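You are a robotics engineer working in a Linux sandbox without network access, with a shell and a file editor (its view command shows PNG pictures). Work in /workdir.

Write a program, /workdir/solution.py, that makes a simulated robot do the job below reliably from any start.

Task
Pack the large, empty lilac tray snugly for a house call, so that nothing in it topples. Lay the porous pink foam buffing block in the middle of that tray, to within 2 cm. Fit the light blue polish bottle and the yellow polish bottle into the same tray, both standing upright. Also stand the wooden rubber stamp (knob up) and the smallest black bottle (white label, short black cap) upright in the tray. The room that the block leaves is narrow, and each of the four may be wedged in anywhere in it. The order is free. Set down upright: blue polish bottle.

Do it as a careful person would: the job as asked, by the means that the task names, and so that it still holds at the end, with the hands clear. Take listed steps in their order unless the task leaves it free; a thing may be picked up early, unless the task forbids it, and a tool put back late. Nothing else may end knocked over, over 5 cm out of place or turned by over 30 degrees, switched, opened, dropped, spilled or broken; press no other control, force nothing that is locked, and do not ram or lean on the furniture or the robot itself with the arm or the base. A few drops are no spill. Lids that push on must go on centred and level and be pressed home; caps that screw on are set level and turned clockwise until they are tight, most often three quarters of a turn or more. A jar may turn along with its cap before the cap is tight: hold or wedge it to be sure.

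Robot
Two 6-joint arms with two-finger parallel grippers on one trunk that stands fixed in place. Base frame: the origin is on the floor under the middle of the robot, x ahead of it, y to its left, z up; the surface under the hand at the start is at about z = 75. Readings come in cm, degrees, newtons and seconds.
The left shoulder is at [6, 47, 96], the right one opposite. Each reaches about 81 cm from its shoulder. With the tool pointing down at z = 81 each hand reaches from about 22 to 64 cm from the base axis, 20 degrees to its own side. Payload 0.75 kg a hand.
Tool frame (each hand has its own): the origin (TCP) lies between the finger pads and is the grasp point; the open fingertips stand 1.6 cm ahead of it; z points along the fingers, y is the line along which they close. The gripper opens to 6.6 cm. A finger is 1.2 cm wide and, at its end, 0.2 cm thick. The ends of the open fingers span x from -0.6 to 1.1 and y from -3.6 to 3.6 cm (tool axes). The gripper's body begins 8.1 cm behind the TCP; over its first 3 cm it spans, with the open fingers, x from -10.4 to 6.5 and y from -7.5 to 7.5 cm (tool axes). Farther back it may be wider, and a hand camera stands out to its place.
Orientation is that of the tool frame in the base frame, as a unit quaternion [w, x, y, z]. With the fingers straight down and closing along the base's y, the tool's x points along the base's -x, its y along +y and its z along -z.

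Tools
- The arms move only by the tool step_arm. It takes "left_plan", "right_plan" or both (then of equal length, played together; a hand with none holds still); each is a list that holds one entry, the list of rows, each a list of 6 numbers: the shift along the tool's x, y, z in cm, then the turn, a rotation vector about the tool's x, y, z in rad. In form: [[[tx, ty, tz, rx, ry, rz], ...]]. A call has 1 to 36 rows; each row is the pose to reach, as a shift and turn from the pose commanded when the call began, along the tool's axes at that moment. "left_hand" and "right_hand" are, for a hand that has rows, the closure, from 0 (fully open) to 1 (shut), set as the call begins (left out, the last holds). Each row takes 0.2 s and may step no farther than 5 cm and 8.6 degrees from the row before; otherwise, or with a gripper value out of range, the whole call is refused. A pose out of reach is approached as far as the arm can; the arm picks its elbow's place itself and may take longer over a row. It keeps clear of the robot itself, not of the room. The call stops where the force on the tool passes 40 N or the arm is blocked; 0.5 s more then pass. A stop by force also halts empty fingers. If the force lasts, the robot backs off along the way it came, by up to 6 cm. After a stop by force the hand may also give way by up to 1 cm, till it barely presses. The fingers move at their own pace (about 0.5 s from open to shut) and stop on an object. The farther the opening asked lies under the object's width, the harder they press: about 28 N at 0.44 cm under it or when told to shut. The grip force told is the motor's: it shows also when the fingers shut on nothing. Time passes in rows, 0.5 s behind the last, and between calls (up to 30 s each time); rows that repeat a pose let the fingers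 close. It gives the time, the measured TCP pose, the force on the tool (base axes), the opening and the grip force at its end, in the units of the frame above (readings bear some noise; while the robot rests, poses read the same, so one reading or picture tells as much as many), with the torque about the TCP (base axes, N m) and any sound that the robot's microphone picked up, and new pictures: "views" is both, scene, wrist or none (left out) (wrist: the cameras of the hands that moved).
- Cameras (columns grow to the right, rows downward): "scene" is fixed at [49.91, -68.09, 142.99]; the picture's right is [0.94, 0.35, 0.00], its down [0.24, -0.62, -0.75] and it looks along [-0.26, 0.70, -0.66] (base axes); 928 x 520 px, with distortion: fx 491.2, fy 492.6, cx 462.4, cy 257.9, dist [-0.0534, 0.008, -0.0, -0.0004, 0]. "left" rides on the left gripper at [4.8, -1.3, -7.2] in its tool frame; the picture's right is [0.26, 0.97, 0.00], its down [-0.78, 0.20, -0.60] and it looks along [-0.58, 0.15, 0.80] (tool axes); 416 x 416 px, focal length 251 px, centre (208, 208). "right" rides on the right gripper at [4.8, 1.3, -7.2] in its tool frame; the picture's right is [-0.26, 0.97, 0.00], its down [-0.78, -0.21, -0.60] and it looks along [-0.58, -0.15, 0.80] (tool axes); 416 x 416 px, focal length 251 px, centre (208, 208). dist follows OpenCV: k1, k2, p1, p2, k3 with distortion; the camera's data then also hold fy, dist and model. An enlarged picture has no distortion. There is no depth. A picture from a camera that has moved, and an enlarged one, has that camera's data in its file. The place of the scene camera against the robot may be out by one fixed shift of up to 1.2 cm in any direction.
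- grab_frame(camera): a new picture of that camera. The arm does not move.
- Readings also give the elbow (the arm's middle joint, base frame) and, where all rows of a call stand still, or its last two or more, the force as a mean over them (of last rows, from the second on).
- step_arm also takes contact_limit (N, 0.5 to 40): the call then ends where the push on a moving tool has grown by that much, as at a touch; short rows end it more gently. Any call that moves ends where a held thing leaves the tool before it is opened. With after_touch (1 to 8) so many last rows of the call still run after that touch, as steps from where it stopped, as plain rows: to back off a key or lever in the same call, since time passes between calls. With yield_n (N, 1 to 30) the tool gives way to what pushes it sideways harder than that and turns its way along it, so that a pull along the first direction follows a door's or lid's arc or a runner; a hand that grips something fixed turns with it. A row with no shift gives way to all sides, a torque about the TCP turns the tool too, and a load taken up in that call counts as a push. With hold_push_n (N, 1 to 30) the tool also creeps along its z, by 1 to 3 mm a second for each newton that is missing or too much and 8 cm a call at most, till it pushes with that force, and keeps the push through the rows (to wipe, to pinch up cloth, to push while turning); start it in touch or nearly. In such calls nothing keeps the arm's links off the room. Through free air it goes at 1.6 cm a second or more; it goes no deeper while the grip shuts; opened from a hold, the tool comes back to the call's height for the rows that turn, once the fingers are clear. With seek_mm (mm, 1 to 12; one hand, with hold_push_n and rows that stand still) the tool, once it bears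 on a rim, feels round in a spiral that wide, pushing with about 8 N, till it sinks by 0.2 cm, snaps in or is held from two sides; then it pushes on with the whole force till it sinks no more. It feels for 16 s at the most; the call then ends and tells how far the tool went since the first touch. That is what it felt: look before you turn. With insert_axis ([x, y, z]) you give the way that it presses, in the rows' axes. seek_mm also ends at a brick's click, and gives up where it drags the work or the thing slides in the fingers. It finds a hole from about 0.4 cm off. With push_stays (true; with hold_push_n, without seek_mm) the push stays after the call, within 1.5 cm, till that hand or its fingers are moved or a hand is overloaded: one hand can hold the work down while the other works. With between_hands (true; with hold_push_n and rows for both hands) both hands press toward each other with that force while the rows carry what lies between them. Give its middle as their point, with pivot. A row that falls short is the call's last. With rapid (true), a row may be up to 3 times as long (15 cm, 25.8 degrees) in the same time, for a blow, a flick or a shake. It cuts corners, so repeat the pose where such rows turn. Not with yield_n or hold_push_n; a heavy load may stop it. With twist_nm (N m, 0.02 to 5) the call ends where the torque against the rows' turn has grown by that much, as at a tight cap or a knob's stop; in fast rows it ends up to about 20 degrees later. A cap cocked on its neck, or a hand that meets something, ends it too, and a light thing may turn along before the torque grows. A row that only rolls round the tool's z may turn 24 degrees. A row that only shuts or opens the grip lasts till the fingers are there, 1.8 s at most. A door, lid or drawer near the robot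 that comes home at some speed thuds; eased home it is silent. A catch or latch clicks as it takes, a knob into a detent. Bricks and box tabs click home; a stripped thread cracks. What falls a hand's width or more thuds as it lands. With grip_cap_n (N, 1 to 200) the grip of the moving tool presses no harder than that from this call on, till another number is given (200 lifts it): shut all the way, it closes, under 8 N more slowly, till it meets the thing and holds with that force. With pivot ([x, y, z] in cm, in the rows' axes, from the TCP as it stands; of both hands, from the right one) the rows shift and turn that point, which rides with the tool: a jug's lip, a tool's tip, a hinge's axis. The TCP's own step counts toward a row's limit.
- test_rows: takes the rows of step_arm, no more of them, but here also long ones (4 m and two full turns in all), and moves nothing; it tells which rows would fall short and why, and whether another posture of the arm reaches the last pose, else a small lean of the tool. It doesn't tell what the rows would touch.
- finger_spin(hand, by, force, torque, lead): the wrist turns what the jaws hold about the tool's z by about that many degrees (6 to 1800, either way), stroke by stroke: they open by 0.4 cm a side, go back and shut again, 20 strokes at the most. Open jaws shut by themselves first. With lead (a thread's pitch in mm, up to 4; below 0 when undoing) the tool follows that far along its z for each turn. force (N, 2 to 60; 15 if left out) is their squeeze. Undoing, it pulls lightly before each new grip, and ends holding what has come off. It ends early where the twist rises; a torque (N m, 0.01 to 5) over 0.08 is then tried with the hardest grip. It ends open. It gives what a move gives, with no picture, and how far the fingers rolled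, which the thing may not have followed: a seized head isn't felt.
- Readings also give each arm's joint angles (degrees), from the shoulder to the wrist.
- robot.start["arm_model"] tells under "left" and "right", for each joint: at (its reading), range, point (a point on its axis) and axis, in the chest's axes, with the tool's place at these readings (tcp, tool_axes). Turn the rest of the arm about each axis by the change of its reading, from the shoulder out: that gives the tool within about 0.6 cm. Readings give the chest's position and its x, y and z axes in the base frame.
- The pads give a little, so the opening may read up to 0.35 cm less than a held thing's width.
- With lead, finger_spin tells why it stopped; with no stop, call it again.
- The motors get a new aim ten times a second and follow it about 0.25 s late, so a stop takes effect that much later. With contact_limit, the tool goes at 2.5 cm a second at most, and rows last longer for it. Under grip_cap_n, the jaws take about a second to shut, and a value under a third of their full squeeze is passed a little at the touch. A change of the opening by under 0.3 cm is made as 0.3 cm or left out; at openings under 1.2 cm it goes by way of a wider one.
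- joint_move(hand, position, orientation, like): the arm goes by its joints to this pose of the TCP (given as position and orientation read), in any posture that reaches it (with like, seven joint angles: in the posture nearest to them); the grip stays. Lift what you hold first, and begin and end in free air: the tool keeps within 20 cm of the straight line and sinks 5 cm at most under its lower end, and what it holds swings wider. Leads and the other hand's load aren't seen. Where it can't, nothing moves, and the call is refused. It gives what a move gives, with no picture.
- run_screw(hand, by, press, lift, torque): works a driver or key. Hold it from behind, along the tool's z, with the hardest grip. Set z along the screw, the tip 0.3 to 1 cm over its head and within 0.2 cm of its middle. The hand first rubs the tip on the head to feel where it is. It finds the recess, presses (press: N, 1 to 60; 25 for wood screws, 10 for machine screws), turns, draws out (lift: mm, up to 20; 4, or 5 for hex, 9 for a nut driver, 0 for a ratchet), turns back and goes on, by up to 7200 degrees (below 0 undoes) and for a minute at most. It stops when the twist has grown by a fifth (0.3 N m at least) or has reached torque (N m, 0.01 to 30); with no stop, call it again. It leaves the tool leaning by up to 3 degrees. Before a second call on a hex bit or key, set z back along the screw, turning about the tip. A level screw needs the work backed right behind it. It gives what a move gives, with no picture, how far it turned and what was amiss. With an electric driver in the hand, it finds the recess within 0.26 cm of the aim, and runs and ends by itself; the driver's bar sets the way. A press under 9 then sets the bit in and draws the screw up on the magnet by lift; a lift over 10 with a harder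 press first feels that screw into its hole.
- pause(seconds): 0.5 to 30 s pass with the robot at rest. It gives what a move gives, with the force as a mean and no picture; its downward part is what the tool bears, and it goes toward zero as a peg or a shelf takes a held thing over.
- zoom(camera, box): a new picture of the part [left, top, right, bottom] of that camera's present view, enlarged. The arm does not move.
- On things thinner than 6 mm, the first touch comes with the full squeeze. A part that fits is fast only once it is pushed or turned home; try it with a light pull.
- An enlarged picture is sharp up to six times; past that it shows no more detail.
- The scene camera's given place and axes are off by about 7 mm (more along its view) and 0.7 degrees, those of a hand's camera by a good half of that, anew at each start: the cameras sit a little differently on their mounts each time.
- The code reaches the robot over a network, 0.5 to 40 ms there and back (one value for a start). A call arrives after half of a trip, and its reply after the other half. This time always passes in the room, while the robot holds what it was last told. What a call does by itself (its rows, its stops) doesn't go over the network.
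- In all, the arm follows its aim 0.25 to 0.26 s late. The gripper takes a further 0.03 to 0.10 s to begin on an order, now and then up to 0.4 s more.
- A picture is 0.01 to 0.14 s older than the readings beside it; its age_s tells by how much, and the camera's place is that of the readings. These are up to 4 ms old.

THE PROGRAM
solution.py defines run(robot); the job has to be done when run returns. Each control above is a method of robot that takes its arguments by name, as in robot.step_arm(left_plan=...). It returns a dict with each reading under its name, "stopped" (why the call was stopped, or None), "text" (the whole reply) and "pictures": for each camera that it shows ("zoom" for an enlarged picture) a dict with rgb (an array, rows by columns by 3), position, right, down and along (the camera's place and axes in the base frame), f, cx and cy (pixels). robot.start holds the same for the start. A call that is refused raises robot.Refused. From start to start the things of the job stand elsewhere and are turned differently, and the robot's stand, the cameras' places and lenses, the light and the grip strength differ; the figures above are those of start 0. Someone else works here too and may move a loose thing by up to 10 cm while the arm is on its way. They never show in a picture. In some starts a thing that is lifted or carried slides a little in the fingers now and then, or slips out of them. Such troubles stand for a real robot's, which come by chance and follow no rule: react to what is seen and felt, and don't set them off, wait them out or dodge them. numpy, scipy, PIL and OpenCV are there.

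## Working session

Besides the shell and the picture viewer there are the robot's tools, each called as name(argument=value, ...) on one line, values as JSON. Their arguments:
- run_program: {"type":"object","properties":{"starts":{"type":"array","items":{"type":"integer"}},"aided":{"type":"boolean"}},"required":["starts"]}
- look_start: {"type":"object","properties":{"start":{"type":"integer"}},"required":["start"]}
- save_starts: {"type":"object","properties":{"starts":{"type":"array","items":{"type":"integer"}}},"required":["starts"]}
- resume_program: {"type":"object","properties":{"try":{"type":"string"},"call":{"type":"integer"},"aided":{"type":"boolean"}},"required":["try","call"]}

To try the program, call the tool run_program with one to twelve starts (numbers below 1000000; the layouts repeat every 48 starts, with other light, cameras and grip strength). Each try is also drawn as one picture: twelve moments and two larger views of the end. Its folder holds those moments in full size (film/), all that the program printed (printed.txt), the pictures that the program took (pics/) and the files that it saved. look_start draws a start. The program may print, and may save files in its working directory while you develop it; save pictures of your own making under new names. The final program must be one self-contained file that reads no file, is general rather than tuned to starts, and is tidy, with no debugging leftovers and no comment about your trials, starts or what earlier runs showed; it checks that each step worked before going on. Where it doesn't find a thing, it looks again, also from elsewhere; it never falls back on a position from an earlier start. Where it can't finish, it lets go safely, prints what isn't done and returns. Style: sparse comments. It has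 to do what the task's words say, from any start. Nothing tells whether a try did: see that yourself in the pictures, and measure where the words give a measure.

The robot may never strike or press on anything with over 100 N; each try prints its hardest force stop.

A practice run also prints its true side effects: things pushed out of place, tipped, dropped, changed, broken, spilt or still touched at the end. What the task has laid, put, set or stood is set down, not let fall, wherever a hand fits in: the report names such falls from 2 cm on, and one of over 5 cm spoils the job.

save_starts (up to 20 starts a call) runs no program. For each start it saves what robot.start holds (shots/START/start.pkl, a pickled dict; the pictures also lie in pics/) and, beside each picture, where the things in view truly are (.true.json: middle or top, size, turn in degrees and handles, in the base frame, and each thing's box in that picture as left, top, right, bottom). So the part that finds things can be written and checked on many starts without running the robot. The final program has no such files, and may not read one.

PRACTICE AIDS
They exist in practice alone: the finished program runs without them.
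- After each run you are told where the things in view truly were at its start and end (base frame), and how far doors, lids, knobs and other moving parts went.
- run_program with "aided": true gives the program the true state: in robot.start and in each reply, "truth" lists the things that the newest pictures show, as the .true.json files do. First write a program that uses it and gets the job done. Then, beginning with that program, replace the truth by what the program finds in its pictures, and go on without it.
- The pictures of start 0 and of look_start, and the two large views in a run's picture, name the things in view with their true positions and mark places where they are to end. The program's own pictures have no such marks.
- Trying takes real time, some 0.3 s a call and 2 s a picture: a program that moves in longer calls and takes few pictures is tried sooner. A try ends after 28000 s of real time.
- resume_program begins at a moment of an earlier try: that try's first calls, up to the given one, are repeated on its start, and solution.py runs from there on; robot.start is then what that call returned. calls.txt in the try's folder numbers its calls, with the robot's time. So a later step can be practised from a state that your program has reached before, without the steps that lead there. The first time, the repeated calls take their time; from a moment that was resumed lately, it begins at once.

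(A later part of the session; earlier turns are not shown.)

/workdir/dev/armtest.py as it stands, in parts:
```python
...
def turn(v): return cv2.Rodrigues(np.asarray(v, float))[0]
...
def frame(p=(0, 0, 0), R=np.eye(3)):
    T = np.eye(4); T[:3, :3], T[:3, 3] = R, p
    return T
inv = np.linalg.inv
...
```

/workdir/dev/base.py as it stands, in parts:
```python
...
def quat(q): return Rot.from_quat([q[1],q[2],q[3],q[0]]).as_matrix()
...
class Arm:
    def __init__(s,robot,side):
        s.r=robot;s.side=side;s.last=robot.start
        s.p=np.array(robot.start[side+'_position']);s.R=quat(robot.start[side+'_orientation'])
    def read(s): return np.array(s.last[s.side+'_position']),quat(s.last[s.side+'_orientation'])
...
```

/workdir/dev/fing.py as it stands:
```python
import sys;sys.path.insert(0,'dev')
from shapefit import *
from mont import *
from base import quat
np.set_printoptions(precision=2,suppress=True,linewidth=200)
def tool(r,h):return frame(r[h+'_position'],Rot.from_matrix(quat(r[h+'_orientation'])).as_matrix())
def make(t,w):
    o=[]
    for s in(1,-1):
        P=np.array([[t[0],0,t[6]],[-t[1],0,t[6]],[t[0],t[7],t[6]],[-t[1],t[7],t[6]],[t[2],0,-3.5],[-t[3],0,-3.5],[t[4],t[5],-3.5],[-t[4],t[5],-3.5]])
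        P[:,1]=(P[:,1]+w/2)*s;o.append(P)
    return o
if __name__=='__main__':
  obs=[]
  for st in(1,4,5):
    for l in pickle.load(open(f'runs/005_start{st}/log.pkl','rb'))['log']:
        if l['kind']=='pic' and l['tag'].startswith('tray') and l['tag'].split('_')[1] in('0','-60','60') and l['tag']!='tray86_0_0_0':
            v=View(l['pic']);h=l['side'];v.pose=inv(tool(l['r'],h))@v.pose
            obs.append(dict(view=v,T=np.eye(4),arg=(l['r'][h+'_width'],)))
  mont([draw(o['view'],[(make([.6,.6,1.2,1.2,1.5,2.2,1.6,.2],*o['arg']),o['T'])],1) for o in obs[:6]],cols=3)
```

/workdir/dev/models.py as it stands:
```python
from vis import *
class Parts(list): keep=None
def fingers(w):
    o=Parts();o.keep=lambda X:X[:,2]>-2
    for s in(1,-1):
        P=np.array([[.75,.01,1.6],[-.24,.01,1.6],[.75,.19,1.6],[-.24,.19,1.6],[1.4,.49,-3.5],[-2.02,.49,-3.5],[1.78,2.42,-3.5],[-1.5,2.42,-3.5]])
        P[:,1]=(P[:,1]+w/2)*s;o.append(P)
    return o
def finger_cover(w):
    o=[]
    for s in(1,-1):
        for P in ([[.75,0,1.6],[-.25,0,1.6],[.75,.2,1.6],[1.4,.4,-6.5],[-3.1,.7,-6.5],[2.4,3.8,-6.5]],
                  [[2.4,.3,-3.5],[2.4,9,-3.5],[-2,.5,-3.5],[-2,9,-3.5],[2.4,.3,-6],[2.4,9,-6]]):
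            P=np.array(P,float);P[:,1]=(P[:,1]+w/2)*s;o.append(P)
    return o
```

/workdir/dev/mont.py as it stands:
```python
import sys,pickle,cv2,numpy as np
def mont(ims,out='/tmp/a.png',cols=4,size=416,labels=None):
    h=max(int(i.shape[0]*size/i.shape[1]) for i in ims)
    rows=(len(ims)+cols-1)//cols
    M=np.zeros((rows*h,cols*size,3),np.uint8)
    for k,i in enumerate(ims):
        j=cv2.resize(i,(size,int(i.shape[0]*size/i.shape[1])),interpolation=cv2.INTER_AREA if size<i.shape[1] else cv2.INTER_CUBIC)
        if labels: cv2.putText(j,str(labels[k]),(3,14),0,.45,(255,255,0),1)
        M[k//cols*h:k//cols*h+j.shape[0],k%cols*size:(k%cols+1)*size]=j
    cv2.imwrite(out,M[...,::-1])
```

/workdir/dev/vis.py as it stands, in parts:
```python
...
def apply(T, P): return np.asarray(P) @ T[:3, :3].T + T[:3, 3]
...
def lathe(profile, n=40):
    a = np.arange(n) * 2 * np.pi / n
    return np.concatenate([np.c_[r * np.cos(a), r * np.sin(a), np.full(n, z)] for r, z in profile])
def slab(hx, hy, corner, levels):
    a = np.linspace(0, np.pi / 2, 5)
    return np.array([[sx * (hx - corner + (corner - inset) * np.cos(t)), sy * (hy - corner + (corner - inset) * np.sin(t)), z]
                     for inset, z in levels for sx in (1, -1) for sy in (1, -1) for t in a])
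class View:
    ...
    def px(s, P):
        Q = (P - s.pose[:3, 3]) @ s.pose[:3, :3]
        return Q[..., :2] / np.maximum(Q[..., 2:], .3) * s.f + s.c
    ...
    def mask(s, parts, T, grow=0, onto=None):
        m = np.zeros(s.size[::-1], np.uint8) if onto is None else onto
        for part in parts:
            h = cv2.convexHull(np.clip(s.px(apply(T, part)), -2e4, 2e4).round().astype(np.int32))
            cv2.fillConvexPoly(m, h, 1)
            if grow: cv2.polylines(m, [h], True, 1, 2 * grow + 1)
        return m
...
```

run_program(starts=[2])

```text
start 2: the program ran to its end; ended at 104 s after 104 calls; force stops 0; side effects: none; picture: runs/008_start2/film.png
truly, at the start (base frame, cm): buffing block middle [26.8, -4.1, 76.2], turned 0.0 degrees; swab tray top [38.5, 9.9, 75.4], turned 171.0 degrees; primer bottle middle [32.0, 32.0, 77.4], turned -90.0 degrees; rubber stamp middle [29.8, -20.7, 78.3], turned 19.0 degrees; sky polish bottle middle [40.0, 23.0, 77.4], turned -90.0 degrees; lemon polish bottle middle [40.0, -13.0, 77.4], turned -90.0 degrees; lemon brush cap middle [40.0, -13.0, 78.9], turned -90.0 degrees; sky brush cap middle [40.0, 23.0, 78.9], turned -90.0 degrees; practice nail middle [50.5, -16.5, 78.6], turned 0.0 degrees; primer brush cap middle [32.0, 32.0, 78.7], turned -90.0 degrees; swab tray middle [38.5, 9.9, 75.9], turned 171.0 degrees; gold nail stand middle [50.5, -16.5, 76.8], turned 0.0 degrees; practice nail middle [51.1, -21.7, 78.6], turned 0.0 degrees; silver nail stand middle [51.1, -21.7, 76.8], turned 0.0 degrees; practice nail middle [50.5, -26.9, 78.6], turned 0.0 degrees; pink nail stand middle [50.5, -26.9, 76.8], turned 0.0 degrees
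truly, at the end (base frame, cm): buffing block middle [26.8, -4.1, 76.2], turned 0.0 degrees; swab tray top [38.5, 9.9, 75.4], turned 171.0 degrees; primer bottle middle [32.0, 32.0, 77.4], turned -90.0 degrees; rubber stamp middle [29.8, -20.7, 78.3], turned 19.0 degrees; sky polish bottle middle [40.0, 23.0, 77.4], turned -90.0 degrees; lemon polish bottle middle [40.0, -13.0, 77.4], turned -90.0 degrees; swab tray middle [38.5, 9.9, 75.9], turned 171.0 degrees; lemon brush cap middle [40.0, -13.0, 78.9], turned -90.0 degrees; practice nail middle [50.5, -16.5, 78.6], turned 0.0 degrees; sky brush cap middle [40.0, 23.0, 78.9], turned -90.0 degrees; gold nail stand middle [50.5, -16.5, 76.8], turned 0.0 degrees; quilted arm rest middle [60.8, 8.4, 77.2]; practice nail middle [51.1, -21.7, 78.6], turned 0.0 degrees; silver nail stand middle [51.1, -21.7, 76.8], turned 0.0 degrees; rhinestone tray middle [59.5, -20.0, 75.4], turned -90.0 degrees; practice nail middle [51.1, -32.1, 78.6], turned 0.0 degrees
40 1 
 [[-0.41]
 [-0.06]]
40 0.03 
 [[-0.27 -0.12 -0.12 -0.19 -0.2  -0.26 -0.28 -0.33 -0.28 -0.28 -0.34 -0.18 -0.19 -0.27]
 [-0.13 -0.17 -0.18 -0.14 -0.12 -0.08 -0.17 -0.13 -0.08 -0.15 -0.1  -0.25 -0.26 -0.21]]
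40 0.1 
 [[-0.34 -0.39 -0.33 -0.08 -0.26 -0.21]
 [-0.15 -0.12 -0.1  -0.18 -0.11 -0.2 ]]
40 0.3 
 [[-0.21  0.07 -0.15 -0.33 -0.46]
 [-0.18 -0.4  -0.37 -0.21  0.02]]
40 1 
 [[-0.6  -0.54]
 [ 0.08  0.14]]
52 1 
 [[-0.76]
 [ 0.18]]
52 0.03 
 [[-0.75 -0.4  -0.49 -0.54 -0.26 -0.31 -0.33 -0.29  0.18  0.09 -0.02 -0.05 -0.17 -0.29]
 [ 0.14 -0.01 -0.02  0.01 -0.14 -0.1  -0.13 -0.09 -0.34 -0.28 -0.21 -0.23 -0.17 -0.1 ]]
52 0.1 
 [[-0.07 -0.37 -0.22 -0.13 -0.45 -0.23]
 [-0.25 -0.12 -0.12 -0.2  -0.09 -0.17]]
52 0.3 
 [[ 0.02 -0.3  -0.06 -0.3  -0.55]
 [-0.25 -0.14 -0.16 -0.03  0.07]]
52 1 
 [[-0.31 -0.94]
 [-0.06  0.14]]
5 [0.18 0.28 0.38 0.48 0.28 0.38 0.48 0.18 0.28 0.38 0.08 0.18 0.28 0.38]
4 [-0.1  -0.    0.38  0.48 -0.06 -0.02  0.09  0.16  0.26  0.01 -0.47 -0.48 -0.4  -0.34]
0 [0.25 0.24 0.26 0.29 0.26 0.29 0.23 0.26 0.26 0.24 0.22 0.19 0.22 0.22]
```

```bash
cd /workdir; cat >> dev/models.py <<'E'
TRAY=[slab(5.5,4.5,.6,[(.13,0),(0,.4),(0,1.76),(.04,1.8)])]
BLOCK=[slab(4.5,1.26,.1,[(.05,0),(0,.1),(0,2.4),(.05,2.5)])]
POLISH=[lathe([(1.17,0),(1.48,.25),(1.5,2.6),(1.4,3.1),(1.13,3.5),(.85,3.75)]),lathe([(.9,3.84),(.77,7.1),(.72,7.2)])]
PRIMER=[lathe([(.82,0),(1,.2),(.98,3.3),(.93,3.7),(.6,3.95)]),lathe([(.81,4.05),(.7,6.7),(.65,6.8)])]
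STAMP=[slab(1.14,1.14,.2,[(.1,.36),(0,.48),(0,1.47),(.1,1.59)]),lathe([(.7,1.59),(.54,3.2)]),lathe([(.54,3.2),(1,4.6),(1.18,5.2),(1.16,5.7),(1.07,6.1),(.78,6.4),(.24,6.6)])]
E
cat > dev/col.py <<'E'
from fing import *
from models import *
import json
B={'swab tray':(TRAY,0),'buffing block':(BLOCK,0),'sky polish bottle':(POLISH,0),'lemon polish bottle':(POLISH,0),'primer bottle':(PRIMER,1),'rubber stamp':(STAMP,2)}
R={k:[] for k in B};TB=[];TS=[]
def feat(rgb):
    l=np.log(rgb.astype(np.float32)+8);return np.stack([l[...,0]-l[...,1],l[...,2]-l[...,1],l[...,1]],-1)
for s in range(32):
    d=pickle.load(open(f'shots/{s}/start.pkl','rb'))
    for c in('scene','left','right'):
        p=dict(d['pictures'][c])
        if 'dist' in p:
            K=np.array([[p['f'],0,p['cx']],[0,p['fy'],p['cy']],[0,0,1]]);K2=K.copy();K2[1,1]=p['f'];p['rgb']=cv2.undistort(p['rgb'],K,p['dist'],None,K2)
        v=View(p);F=feat(v.rgb)
        m=v.mask([np.array([[28,-40,75],[45,-40,75],[45,30,75],[28,30,75.]])],np.eye(4))>0
        m&=(F[...,0]>.08)&(F[...,1]<-.08);tb=np.median(F[m],0);TB.append(tb);TS.append(np.percentile(F[m]-tb,[3,97],axis=0))
        for t in json.load(open(f'shots/{s}/pics/000_{c}.true.json'))['things']:
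            if t['name'] in B and 'centre' in t and 'box' in t:
                parts,k=B[t['name']];T=frame([*t['centre'][:2],75],turn([0,0,np.radians(t['yaw'])]))
                uv=v.px(apply(T,np.concatenate(parts[:1] if 'bottle' in t['name'] else parts)));b=np.array(t['box'],float)
                if abs(np.ptp(uv,axis=0)-(b[2:]-b[:2])).max()>8:continue
                v2=View(p);v2.c=v.c+(b[:2]+b[2:])/2-(uv.max(0)+uv.min(0))/2
                mm=v2.mask(parts[k:k+1],T)&~v2.mask(parts[k+1:],T)&1;mm=cv2.erode(mm,np.ones((3,3)))>0
                if mm.sum()>8:R[t['name']].append(np.median(F[mm],0)-tb)
print('table',np.percentile(TB,[0,50,100],axis=0).T.ravel(),np.median(TS,0).T.ravel())
for k,v in R.items():print(k,len(v),*np.percentile(v,[0,5,50,95,100],axis=0).T)
E
python3 dev/col.py
```

```text
table [ 0.16  0.24  0.34 -0.37 -0.28 -0.19  4.62  4.81  5.04] [-0.08  0.08 -0.09  0.13 -0.5   0.27]
swab tray 39 [-0.15 -0.15 -0.12 -0.1  -0.1 ] [0.3  0.35 0.4  0.47 0.47] [0.3  0.32 0.4  0.49 0.55]
buffing block 49 [0.09 0.11 0.15 0.19 0.22] [0.28 0.32 0.4  0.44 0.45] [-0.84 -0.38  0.23  0.29  0.33]
sky polish bottle 66 [-0.47 -0.46 -0.39 -0.28 -0.2 ] [0.25 0.36 0.43 0.49 0.5 ] [-0.26 -0.12  0.05  0.33  0.38]
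lemon polish bottle 62 [-0.21 -0.14 -0.09 -0.03  0.01] [-0.45 -0.41 -0.32 -0.15 -0.11] [-0.16 -0.04  0.07  0.57  0.62]
primer bottle 61 [-0.15 -0.1  -0.05 -0.02  0.  ] [-0.    0.06  0.11  0.2   0.23] [-1.43 -1.35 -1.24 -1.12 -1.02]
rubber stamp 56 [-0.08 -0.07 -0.01  0.07  0.09] [-0.19 -0.15 -0.04  0.    0.01] [-0.9  -0.28  0.1   0.41  0.45]
```

```bash
mkdir -p /workdir/src; cd /workdir; cat > src/a_vision.py <<'E'
"""Pack the lilac tray: the block in the middle, three bottles and the stamp upright beside it.

Things are found by fitting their outlines to the pictures. Every grip and every set-down is
steered by the hand camera, which sees fingers, load and tray at once. Units: cm and rad.
"""
import cv2
import numpy as np
from numpy.linalg import inv, norm
from scipy.optimize import minimize
from scipy.spatial import ConvexHull
from scipy.spatial.transform import Rotation

TABLE = 75.0
WORK_X, WORK_Y = (16, 52), (-50, 44)
FLOOR = 0.4
INNER = np.array([5.2, 4.2])
UP = np.array([0.0, 0.0, 1.0])


class Trouble(Exception):
    """A step did not work out."""


# ---------------------------------------------------------------- poses

def turn(vector):
    return cv2.Rodrigues(np.asarray(vector, float))[0]


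def turn_of(R):
    return Rotation.from_matrix(R).as_rotvec()


def frame(p=(0, 0, 0), R=np.eye(3)):
    T = np.eye(4)
    T[:3, :3], T[:3, 3] = R, p
    return T


def flat(x, y, z, yaw=0.0):
    return frame((x, y, z), turn(UP * yaw))


def apply(T, points):
    return np.asarray(points) @ T[:3, :3].T + T[:3, 3]


def about(pivot, R):
    return frame(pivot - R @ pivot, R)


def raised(T, height):
    return frame(UP * height) @ T


def yaw_of(T):
    return np.arctan2(T[1, 0], T[0, 0])


def lean_of(T):
    return np.arccos(np.clip(T[2, 2], -1, 1))


def wrap(angle, period=2 * np.pi):
    return (angle + period / 2) % period - period / 2


def righting(axis):
    """The shortest turn that points the axis up."""
    normal = np.cross(axis, UP)
    return turn(normal / (norm(normal) + 1e-12) * np.arctan2(norm(normal), axis[2]))


# ---------------------------------------------------------------- shapes

def lathe(profile):
    a = np.arange(32) * np.pi / 16
    return np.concatenate([np.c_[r * np.cos(a), r * np.sin(a), np.full(32, z)] for r, z in profile])


def slab(hx, hy, corner, levels):
    return np.array([[sx * (hx - corner + (corner - inset) * np.cos(a)),
                      sy * (hy - corner + (corner - inset) * np.sin(a)), z]
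                     for inset, z in levels for sx in (1, -1) for sy in (1, -1)
                     for a in np.linspace(0, np.pi / 2, 4)])


def box(xs, ys, zs):
    return np.array([[x, y, z] for x in xs for y in ys for z in zs], float)


class Shape:
    """Convex parts. `seen` picks the outline points that show as edges; `light` weighs brightness."""

    def __init__(self, parts, seen=None, light=1.0):
        self.parts, self.seen, self.light = parts, seen, light
        self.points = np.concatenate(parts)
        self.planes = [np.unique(ConvexHull(p).equations.round(3), axis=0) for p in parts]

    def solids(self, T, margin=0.0):
        back = inv(T)
        return [planes @ back - [0, 0, 0, margin] for planes in self.planes]


def mirrored(parts, width):
    return [(np.array(p, float) + [0, width / 2, 0]) * [1, side, 1] for p in parts for side in (1, -1)]


def finger_tips(width):
    tip = np.r_[box((.75, -.24), (.01, .19), (1.6,)),
                [[1.4, .49, -3.5], [-2.02, .49, -3.5], [1.78, 2.42, -3.5], [-1.5, 2.42, -3.5]]]
    return Shape(mirrored([tip], width), seen=lambda X: X[:, 2] > -2)


def fingers(width):
    blade = np.r_[box((.75, -.25), (0, .2), (1.6,)),
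                  [[1.8, .7, -6.5], [-3.1, .7, -6.5], [2.4, 3.8, -6.5], [-2.2, 3.8, -6.5]]]
    return Shape(mirrored([blade, box((-2, 2.4), (.6, 7), (-3.5, -8))], width))


def block_shape(width=2.52):
    return Shape([slab(4.5, width / 2, .1, [(.05, 0), (0, .1), (0, 2.4), (.05, 2.5)])], light=.5)


PALM = Shape([box((-10.4, 6.5), (-7.5, 7.5), (-8.1, -12))])
TRAY = Shape([slab(5.5, 4.5, .6, [(.13, 0), (0, .4), (0, 1.76), (.04, 1.8)])], light=.3)
WALLS = Shape([box((5.2 * s, 5.5 * s), (-4.5, 4.5), (0, 1.8)) for s in (1, -1)]
              + [box((-5.5, 5.5), (4.2 * s, 4.5 * s), (0, 1.8)) for s in (1, -1)])
POLISH = Shape([lathe([(1.17, 0), (1.48, .25), (1.5, 2.6), (1.4, 3.1), (1.13, 3.5), (.85, 3.75)]),
                lathe([(.9, 3.84), (.77, 7.1), (.72, 7.2)])])
PRIMER = Shape([lathe([(.82, 0), (1, .2), (.98, 3.3), (.93, 3.7), (.6, 3.95)]),
                lathe([(.81, 4.05), (.7, 6.7), (.65, 6.8)])], seen=lambda X: abs(X[:, 2] - 4) > .1)
STAMP = Shape([slab(1.14, 1.14, .2, [(.1, .36), (0, .48), (0, 1.47), (.1, 1.59)]),
               lathe([(.7, 1.59), (.54, 3.2)]),
               lathe([(.54, 3.2), (1, 4.6), (1.18, 5.2), (1.16, 5.7), (1.07, 6.1), (.78, 6.4), (.24, 6.6)])],
              seen=lambda X: abs(X[:, 2] - 3.2) > .05)


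class Thing:
    """Footprint: a rectangle of these half sizes, grown by the radius. The origin is the middle of the foot.

    Colour: log red/green, log blue/green and log green of one part, each less the table's, and their spreads.
    """

    def __init__(self, name, shape, colour, spread, part=0, half=(0, 0), radius=0.0, period=None,
                 grip=0.0, width=0.0, force=0.0):
        self.name, self.shape, self.part = name, shape, part
        self.colour, self.spread = np.float32(colour), np.float32(spread)
        self.half, self.radius, self.period = np.array(half, float), radius, period
        self.grip, self.width, self.force = grip, width, force
        self.height = shape.points[:, 2].max()
        self.pose = None

    @property
    def lying(self):
        return lean_of(self.pose) > 1


def make_things():
    polish = dict(radius=1.5, grip=5.9, width=1.8, force=18)
    return (Thing("tray", TRAY, (-.12, .4, .35), (.07, .12, .4), half=(5.5, 4.5), period=np.pi),
            Thing("buffing block", block_shape(), (.16, .37, .05), (.09, .12, .45), half=(4.5, 1.25), period=np.pi,
                  grip=2.4, width=2.5, force=6),
            Thing("blue bottle", POLISH, (-.39, .43, .05), (.14, .16, .45), **polish),
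            Thing("yellow bottle", POLISH, (-.09, -.34, .2), (.09, .14, .45), **polish),
            Thing("stamp", STAMP, (-.02, -.06, .05), (.07, .1, .45), part=2, half=(1.18, 1.18), period=np.pi / 2,
                  grip=5.2, width=2.3, force=15),
            Thing("black bottle", PRIMER, (-.08, .13, -1.3), (.15, .18, .35), part=1, radius=1.0,
                  grip=5.9, width=1.6, force=18))


# ---------------------------------------------------------------- pictures

def camera_pose(picture):
    axes = np.array([picture["right"], picture["down"], picture["along"]], float).T
    return frame(picture["position"], Rotation.from_matrix(axes).as_matrix())


class View:
    """A pinhole picture with the camera's pose."""

    def __init__(self, picture, pose=None):
        self.rgb, self.f = np.ascontiguousarray(picture["rgb"]), picture["f"]
        self.centre = np.array([picture["cx"], picture["cy"]]) - .5
        self.size = np.array(self.rgb.shape[1::-1])
        self.pose = camera_pose(picture) if pose is None else pose
        if "dist" in picture:
            K = np.array([[self.f, 0, self.centre[0]], [0, self.f, self.centre[1]], [0, 0, 1]])
            lens = K.copy()
            lens[1, 1] = picture.get("fy", self.f)
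            self.rgb = cv2.undistort(self.rgb, lens, np.array(picture["dist"], float), None, K)
        self.soft = cv2.GaussianBlur(self.rgb.astype(np.float32), (0, 0), .7)
        self.lab = cv2.cvtColor(self.soft / 255, cv2.COLOR_RGB2Lab)
        self._slopes, self._tint = {}, None

    def depth(self, points):
        return np.maximum((points - self.pose[:3, 3]) @ self.pose[:3, 2], .3)

    def pixels(self, points):
        across = (points - self.pose[:3, 3]) @ self.pose[:3, :2]
        return across / self.depth(points)[..., None] * self.f + self.centre

    def contains(self, uv):
        return ((uv > 3) & (uv < self.size - 4)).all(-1)

    def on_level(self, uv, z):
        ray = self.pose[:3, :3] @ np.r_[(uv - self.centre) / self.f, 1]
        return self.pose[:3, 3] + ray * (z - self.pose[2, 3]) / min(ray[2], -.05)

    def slopes(self, light):
        """Edge strength across each of eight directions, from 0 to 1."""
        if light not in self._slopes:
            lab = cv2.GaussianBlur(self.lab, (0, 0), 1.0) * np.float32([light, 1, 1])
            gx, gy = cv2.Sobel(lab, -1, 1, 0) / 8, cv2.Sobel(lab, -1, 0, 1) / 8
            g = np.array([norm(gx * np.cos(a) + gy * np.sin(a), axis=2) for a in np.arange(8) * np.pi / 8], np.float32)
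            self._slopes[light] = g / (g + 1.5)
        return self._slopes[light]

    def tint(self):
        """Colours measured against the table's, which takes out the light and the camera's cast."""
        if self._tint is None:
            r, g, b = np.log(self.soft + 8).transpose(2, 0, 1)
            tint = np.dstack([r - g, b - g, g])
            uv = self.pixels(grid(WORK_X, WORK_Y, .7, TABLE))
            seen = lookup(tint, uv[self.contains(uv)])
            wood = seen[(seen[:, 0] > .08) & (seen[:, 1] < -.08)]
            self._tint = tint - np.median(wood if len(wood) > 20 else tint.reshape(-1, 3), 0)
        return self._tint

    def likeness(self, colour, spread):
        return np.exp(-.5 * (((self.tint() - colour) / spread) ** 2).sum(2) / 1.5)


def grid(xs, ys, step, z):
    return np.array([[x, y, z] for x in np.arange(xs[0], xs[1] + .01, step) for y in np.arange(ys[0], ys[1] + .01, step)])


def lookup(image, uv):
    uv = np.clip(uv.round().astype(int), 0, np.array(image.shape[1::-1]) - 1)
    return image[uv[..., 1], uv[..., 0]]


def hidden(points, eye, solids):
    """Which points have one of the convex solids between them and the eye."""
    out = np.zeros(len(points), bool)
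    for planes in solids:
        start, rate = points @ planes[:, :3].T + planes[:, 3], (eye - points) @ planes[:, :3].T
        t = -start / np.where(abs(rate) < 1e-9, 1e-9, rate)
        out |= np.where(rate <= -1e-9, t, 0).max(1, initial=0) < np.where(rate > -1e-9, t, 1).min(1, initial=1)
    return out


def outline(view, shape, T, solids=(), gap=3.0):
    """The visible outline: points in the shape's frame, outward picture normals, and their parts."""
    own, found = shape.solids(T, .02), []
    for k, part in enumerate(shape.parts):
        world = apply(T, part)
        uv, z = view.pixels(world), view.depth(world)
        i = cv2.convexHull(uv.astype(np.float32), returnPoints=False)[:, 0]
        j = np.roll(i, -1)
        edge = uv[j] - uv[i]
        length = norm(edge, axis=1) + 1e-9
        ends = np.r_[0, np.cumsum(length)]
        along = np.arange(gap / 2, min(ends[-1], 5000), gap)
        m = np.searchsorted(ends, along) - 1
        a = (along - ends[m]) / length[m]
        a = a * z[i[m]] / (a * z[i[m]] + (1 - a) * z[j[m]])
        X = part[i[m]] + a[:, None] * (part[j[m]] - part[i[m]])
        rows = np.c_[X, edge[m, ::-1] / length[m, None] * [1, -1], np.full(len(m), k)]
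        rows = rows[view.contains(view.pixels(apply(T, X))) & (shape.seen(X) if shape.seen else True)]
        found.append(rows[~hidden(apply(T, rows[:, :3]), view.pose[:3, 3], [*own[:k], *own[k + 1:], *solids])])
    rows = np.concatenate(found)
    return rows[:, :3], rows[:, 3:5], rows[:, 5]


def edges(view, uv, normals, reach, light):
    """Offset and strength of the likeliest edge along each normal."""
    t = np.arange(-reach - 1.5, reach + 1.6, .5)
    lines = uv[:, None] + t[None, :, None] * normals[:, None]
    side = normals[:, None, ::-1] * [1, -1]
    profile = sum(cv2.remap(view.lab, (lines + k * side).astype(np.float32), None, cv2.INTER_LINEAR,
                            borderMode=cv2.BORDER_REPLICATE) for k in (-1, 0, 1)) / 3 * [light, 1, 1]
    g, t = norm(profile[:, 4:] - profile[:, :-4], axis=2), t[2:-2]
    peak = (g[:, 1:-1] >= g[:, :-2]) & (g[:, 1:-1] > g[:, 2:])
    k = (peak * np.sqrt(g[:, 1:-1]) * np.exp(-.5 * (t[1:-1] / reach) ** 2)).argmax(1) + 1
    a, b, c = (g[np.arange(len(k)), k + d] for d in (-1, 0, 1))
    return t[k] + .25 * (a - c) / np.minimum(a - 2 * b + c, -1e-6) * peak.any(1), b * peak.any(1)


def refine(view, shape, T, guess, sigma, pivot, solids=(), reaches=(6, 5, 4, 3, 2, 2)):
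    """Pull the outline onto the edges. Sigma: how far the guess may shift, and turn about the pivot.

    Gives the pose and the share of the outline that lies on an edge.
    """
    weight, anchor = np.asarray(sigma, float) ** -2, apply(inv(guess), pivot)
    for reach in reaches:
        X, normals, _ = outline(view, shape, T, solids)
        if len(X) < 10:
            return T, 0.0
        P, centre = apply(T, X), apply(T, anchor)
        uv = view.pixels(P)
        offset, strength = edges(view, uv, normals, reach, shape.light)
        pull = (normals @ view.pose[:3, :2].T * view.f
                - ((uv - view.centre) * normals).sum(1)[:, None] * view.pose[:3, 2]) / view.depth(P)[:, None]
        J = np.c_[pull, np.cross(P - centre, pull)]
        moved, step = np.r_[centre - pivot, turn_of(T[:3, :3] @ guess[:3, :3].T)], np.zeros(6)
        for _ in range(4):
            w = strength / (strength + 4) / (1 + ((offset - J @ step) / (.3 * reach)) ** 2) ** 2
            step = np.linalg.solve(J.T @ (J * w[:, None]) + np.diag(weight), J.T @ (w * offset) - moved * weight)
        T = frame(step[:3]) @ about(centre, turn(step[3:])) @ T
    match = np.exp(-.5 * ((offset - J @ step) / .8) ** 2) * np.clip((strength - 1) / 3, 0, 1)
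    return T, float(match.mean())


def edge_scores(view, uv, normals, light, radius):
    """How well the outline lies on edges, for each shift in the picture within the radius."""
    steps = np.arange(-radius, radius + 1, max(1.5, radius / 25))
    shifts = np.stack(np.meshgrid(steps, steps), -1).reshape(-1, 1, 2)
    bins = (np.arctan2(normals[:, 1], normals[:, 0]) / np.pi * 8).round().astype(int) % 8
    at = np.clip((uv + shifts).round().astype(int), 0, view.size - 1)
    return shifts, (view.slopes(light)[bins, at[..., 1], at[..., 0]] * view.contains(at)).mean(1)


def fit(view, shape, guess, sigma, solids=(), pivot=None, tries=10, enough=.85):
    """Refine from several beginnings around the guess; gives the best pose and its match."""
    sigma, pivot = np.asarray(sigma, float), guess[:3, 3] if pivot is None else pivot
    rng, best, best_score = np.random.default_rng(0), (guess, 0.0), -np.inf
    full = len(outline(view, shape, guess, solids)[0])
    for k in range(tries if full >= 10 else 0):
        d = rng.normal(size=6) * sigma * [.5, .5, 1, .7, .7, 1] * (k > 1)
        T = frame(d[:3]) @ about(pivot, turn(d[3:])) @ guess
        X, normals, _ = outline(view, shape, T, solids, gap=5)
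        if k and len(X) > 5:
            P = apply(T, X)
            scale = view.depth(P).mean() / view.f
            shifts, scores = edge_scores(view, view.pixels(P), normals, shape.light, 2.5 * sigma[0] / scale)
            T = frame(view.pose[:3, :2] @ shifts[scores.argmax(), 0] * scale) @ T
        T, match = refine(view, shape, T, guess, sigma, pivot, solids,
                          (12, 9, 7, 5, 4, 3, 2, 2) if k % 3 == 2 else (6, 5, 4, 3, 2, 2))
        moved = np.r_[apply(T @ inv(guess), pivot) - pivot, turn_of(T[:3, :3] @ guess[:3, :3].T)] / sigma
        score = match * min(1, len(outline(view, shape, T, solids)[0]) / (.7 * full)) - .003 * moved @ moved
        if score > best_score:
            best, best_score = (T, match), score
        if best_score > enough:
            break
    return best


def colour_points(view, thing, T, solids=()):
    """Picture points just inside and just outside the thing's coloured part."""
    X, normals, part = outline(view, thing.shape, T, solids, gap=4)
    uv, normals = view.pixels(apply(T, X[part == thing.part])), normals[part == thing.part]
    depth = .45 * view.f / view.depth(T[:3, 3])
    return uv - depth * normals, uv + depth * normals


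def colour_match(view, thing, T, solids=()):
    inside = colour_points(view, thing, T, solids)[0]
    return float(lookup(view.likeness(thing.colour, thing.spread), inside).mean()) if len(inside) else 0.0


def attitudes(thing, lying):
    """Ways the thing can rest on a level surface at the origin."""
    if lying:
        rest = frame(UP * max(thing.radius, thing.half[0]), turn([0, np.pi / 2, 0])) @ frame(-UP * thing.height / 2)
        return [flat(0, 0, 0, a) @ rest for a in np.arange(24) * np.pi / 12]
    count = 1 if thing.period is None else 4 if thing.period < 2 else 18
    return [flat(0, 0, 0, k * (thing.period or 0) / count) for k in range(count)]


def detect(view, thing, places, lying=False, solids=(), taken=(), slack=.01, tile=5.0):
    """Search the tiles around the places for the thing; gives its pose and a score."""
    like = view.likeness(thing.colour, thing.spread)
    wooden = thing.shape is STAMP
    proposals = []
    for place in places:
        middle = place + UP * (1 if lying else thing.height / 2)
        centre, scale = view.pixels(middle), view.f / view.depth(middle)
        near = lookup(like, centre + grid((-5, 5), (-5, 5), .5, 0)[:, :2] * scale)
        if not view.contains(centre) or (near > .5).sum() < 3:
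            continue
        found = []
        for attitude in attitudes(thing, lying):
            T = frame(place) @ attitude
            X, normals, _ = outline(view, thing.shape, T, gap=max(2, scale / 2.5))
            inside, outside = colour_points(view, thing, T)
            if len(X) < 10 or len(inside) < 4:
                continue
            shifts, scores = edge_scores(view, view.pixels(apply(T, X)), normals, thing.shape.light, .65 * tile * scale)
            scores += .5 * lookup(like, inside[::2] + shifts).mean(1)
            if not wooden:
                scores -= .5 * lookup(like, outside[::2] + shifts).mean(1)
            shift = view.on_level(centre + shifts[scores.argmax(), 0], middle[2]) - middle
            found.append((scores.max(), frame(shift) @ T))
        proposals += sorted(found, key=lambda f: -f[0])[:2]
    best = (None, 0.0)
    proposals = [p for p in proposals if all(norm(p[1][:2, 3] - t[:2]) > 1.8 for t in taken)]
    for _, T in sorted(proposals, key=lambda p: -p[0])[:10]:
        T, match = refine(view, thing.shape, T, T, [1, 1, 20 * slack, slack, slack, .3], T[:3, 3], solids,
                          (4, 3, 3, 2, 2))
        shown = len(outline(view, thing.shape, T, solids)[0]) / max(1, len(outline(view, thing.shape, T)[0]))
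        score = match * min(1, shown / .6) * min(1, colour_match(view, thing, T, solids) / .4)
        if score > best[1]:
            best = (T, score)
    return best
E
cat > dev/dettest.py <<'E'
import sys,pickle,json,time;sys.path.insert(0,'src');sys.path.insert(0,'dev')
from a_vision import *
from base import quat
np.set_printoptions(precision=2,suppress=True,linewidth=200)
NM=['swab tray','buffing block','sky polish bottle','lemon polish bottle','rubber stamp','primer bottle']
def truth(s):
    o={}
    for t in json.load(open(f'shots/{s}/pics/000_scene.true.json'))['things']:
        if t['name'] in NM:o[t['name']]=(np.array(t.get('centre',t.get('top'))[:2]),t['yaw'])
    return o
if __name__=='__main__':
  for s in range(32):
    d=pickle.load(open(f'shots/{s}/start.pkl','rb'));v=View(d['pictures']['scene']);tr=truth(s);t0=time.time();o=f'{s:2d}'
    for th,n in zip(make_things(),NM):
        T,sc=detect(v,th,grid(WORK_X,WORK_Y,5,TABLE))
        e=norm(T[:2,3]-tr[n][0]) if T is not None else 99
        o+=f' |{sc:.2f} {e:4.1f}'+('!' if e>2.5 else ' ')
    for h in('left','right'):
        tool=frame(d[h+'_position'],Rotation.from_matrix(quat(d[h+'_orientation'])).as_matrix());p=d['pictures'][h]
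        T,q=fit(View(p,inv(tool)@camera_pose(p)),finger_tips(d[h+'_width']),np.eye(4),[.4,.4,.45,.006,.006,.006],tries=30,enough=.9)
        o+=f' {T[:3,3]} {q:.2f}'
    print(o,round(time.time()-t0,1))
E
python3 dev/dettest.py
```

```text
 0 |0.78  1.3  |0.94  0.9  |0.91  1.7  |0.88  0.7  |0.63  0.6  |0.91  2.1  [-0.11  0.08 -0.02] 0.97 [-0.1  -0.21 -0.25] 0.97 6.2
 1 |0.93  1.0  |0.93  1.1  |0.91  1.1  |0.91  0.9  |0.61  0.8  |0.73  1.2  [-0.79  0.28  0.96] 0.97 [-0.51  0.02  0.02] 0.98 7.8
 2 |0.98  0.4  |0.97  0.4  |0.89  0.3  |0.92  0.4  |0.68  0.4  |0.79  0.3  [-0.37  0.02  0.25] 0.98 [ 0.18  0.02 -0.3 ] 0.98 8.6
 3 |0.96  0.6  |0.97  0.6  |0.83  0.8  |0.78  0.7  |0.63  0.7  |0.96  1.0  [ 0.04  0.   -0.08] 0.98 [-0.38 -0.1   0.58] 0.98 4.4
 4 |0.84  2.1  |0.89  2.3  |0.77  1.5  |0.87  2.5! |0.68  3.4! |0.77  1.3  [ 0.26 -0.2   0.2 ] 0.98 [ 0.44 -0.   -0.73] 0.98 5.9
 5 |0.96  1.7  |0.95  2.0  |0.88  1.6  |0.83  2.1  |0.46  5.0! |0.80  1.6  [ 0.43 -0.12 -0.91] 0.98 [-0.14 -0.33 -0.15] 0.98 10.9
 6 |0.88  0.4  |0.85  0.4  |0.87  0.6  |0.89  0.4  |0.40  0.8  |0.71  0.7  [-0.02  0.07 -0.23] 0.98 [ 0.12 -0.22 -0.42] 0.98 6.0
 7 |0.90  0.5  |0.97  0.6  |0.88  0.5  |0.87  0.6  |0.66  0.7  |0.80  0.5  [-0.03  0.05  0.07] 0.98 [0.01 0.2  0.54] 0.99 7.1
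 8 |0.93  0.4  |0.73  0.4  |0.87  0.5  |0.87  0.5  |0.48  1.1  |0.73  0.4  [ 0.69  0.3  -0.36] 0.97 [-0.02  0.01 -0.02] 0.98 8.1
 9 |0.90  0.6  |0.92  0.5  |0.92  0.6  |0.88  0.4  |0.66  0.6  |0.76  0.8  [ 0.03  0.36 -0.15] 0.97 [0.21 0.15 0.21] 0.98 6.0
10 |0.96  0.4  |0.96  0.3  |0.93  0.4  |0.92  0.3  |0.88  0.4  |0.96  0.3  [-0.08  0.37 -0.06] 0.98 [0.06 0.32 0.31] 0.97 7.9
11 |0.95  1.8  |0.96  1.9  |0.89  1.6  |0.87  1.8  |0.73  1.9  |0.76  1.7  [-0.51 -0.14  0.28] 0.97 [0.24 0.26 0.17] 0.98 8.1
12 |0.88  1.4  |0.82  1.8  |0.83  0.8  |0.83  1.8  |0.58  2.3  |0.91  0.5  [-0.34 -0.06  0.16] 0.98 [-0.4   0.12  0.73] 0.97 8.2
13 |0.63  1.8  |0.84  1.4  |0.82  2.1  |0.88  1.5  |0.63  1.2  |0.92  2.0  [ 0.54 -0.42 -0.35] 0.98 [ 0.61  0.35 -0.86] 0.98 6.6
14 |0.99  1.1  |0.95  1.0  |0.91  1.2  |0.87  0.9  |0.53  0.9  |0.88  1.3  [ 0.24 -0.28 -0.14] 0.98 [-0.46 -0.04  0.36] 0.97 7.4
15 |0.90  1.2  |0.91  1.1  |0.86  1.2  |0.85  1.2  |0.53  2.2  |0.84  1.2  [-0.04 -0.12 -0.02] 0.98 [-0.14  0.04 -0.01] 0.98 5.6
16 |0.86  0.7  |0.96  0.8  |0.87  0.8  |0.74  0.9  |0.74  0.9  |0.94  0.9  [-0.41  0.21  0.13] 0.97 [0.04 0.21 0.49] 0.98 8.6
17 |0.97  1.2  |0.76  0.9  |0.86  1.4  |0.82  1.0  |0.82  1.0  |0.96  1.3  [-0.1  -0.24  0.66] 0.98 [-0.24  0.35  0.12] 0.96 7.3
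18 |0.82  1.9  |0.85  2.2  |0.79  1.5  |0.79  2.4  |0.65  2.9! |0.86  1.2  [ 0.31 -0.5  -0.54] 0.97 [-0.52 -0.24  0.88] 0.96 6.1
19 |0.65  0.6  |0.87  1.2  |0.83  0.5  |0.92  1.0  |0.60  1.1  |0.88  0.8  [-0.42 -0.24  0.33] 0.98 [-0.48 -0.81  0.46] 0.97 5.0
20 |0.95  0.6  |0.95  0.6  |0.88  0.7  |0.91  0.6  |0.70  0.6  |0.95  0.7  [ 0.28 -0.03 -0.06] 0.98 [ 0.62 -0.45 -0.63] 0.98 7.6
21 |0.93  1.4  |0.92  1.4  |0.78  1.4  |0.85  1.4  |0.67  1.5  |0.72  1.4  [0.21 0.37 0.16] 0.98 [ 0.27 -0.07 -0.31] 0.98 5.1
22 |0.95  0.4  |0.95  0.5  |0.88  0.4  |0.86  0.5  |0.75  0.6  |0.55  1.4  [ 0.69 -0.17 -0.95] 0.98 [-0.1  -0.03  0.16] 0.98 6.5
23 |0.99  0.7  |0.98  0.6  |0.94  0.6  |0.90  0.6  |0.63  0.5  |0.88  0.7  [ 0.05  0.   -0.37] 0.99 [ 0.96  0.06 -0.69] 0.97 7.5
24 |0.94  2.6! |0.95  2.6! |0.82  2.8! |0.82  2.8! |0.58  2.7! |0.94  2.4  [ 0.06 -0.1  -0.51] 0.98 [-0.23 -0.11  0.05] 0.98 6.1
25 |0.97  1.6  |0.87  1.7  |0.91  1.6  |0.89  1.6  |0.75  1.6  |0.60  1.3  [ 0.46 -0.22 -0.66] 0.99 [-0.76 -0.4   0.75] 0.96 12.5
26 |0.60  0.9  |0.84  1.0  |0.81  1.2  |0.90  0.6  |0.68  0.7  |0.76  1.5  [-0.4   0.39  0.36] 0.98 [ 0.04 -0.14 -0.12] 0.98 9.0
27 |0.91  0.5  |0.93  0.3  |0.93  0.6  |0.92  0.2  |0.48  0.7  |0.81  0.8  [ 0.3  -0.14 -0.32] 0.98 [0.46 0.58 0.04] 0.97 6.3
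28 |0.87  0.6  |0.88  0.4  |0.77  1.0  |0.84  0.6  |0.76  1.0  |0.87  1.2  [-0.01 -0.34  0.05] 0.98 [-0.09  0.3   0.24] 0.97 7.6
29 |0.82  0.3  |0.80  0.2  |0.94  0.6  |0.94  0.2  |0.50  0.4  |0.69  0.8  [ 0.23 -0.38 -0.2 ] 0.97 [ 0.36  0.19 -0.25] 0.98 9.3
30 |0.94  0.7  |0.98  0.6  |0.88  1.3  |0.87  0.8  |0.61  1.0  |0.90  1.0  [ 0.1   0.15 -0.31] 0.99 [ 0.24  0.12 -0.22] 0.98 7.6
31 |0.95  0.5  |0.94  0.2  |0.83  0.7  |0.81  0.2  |0.80  0.6  |0.89  0.9  [0.09 0.36 0.66] 0.99 [ 0.06 -0.03  0.67] 0.95 9.1
```

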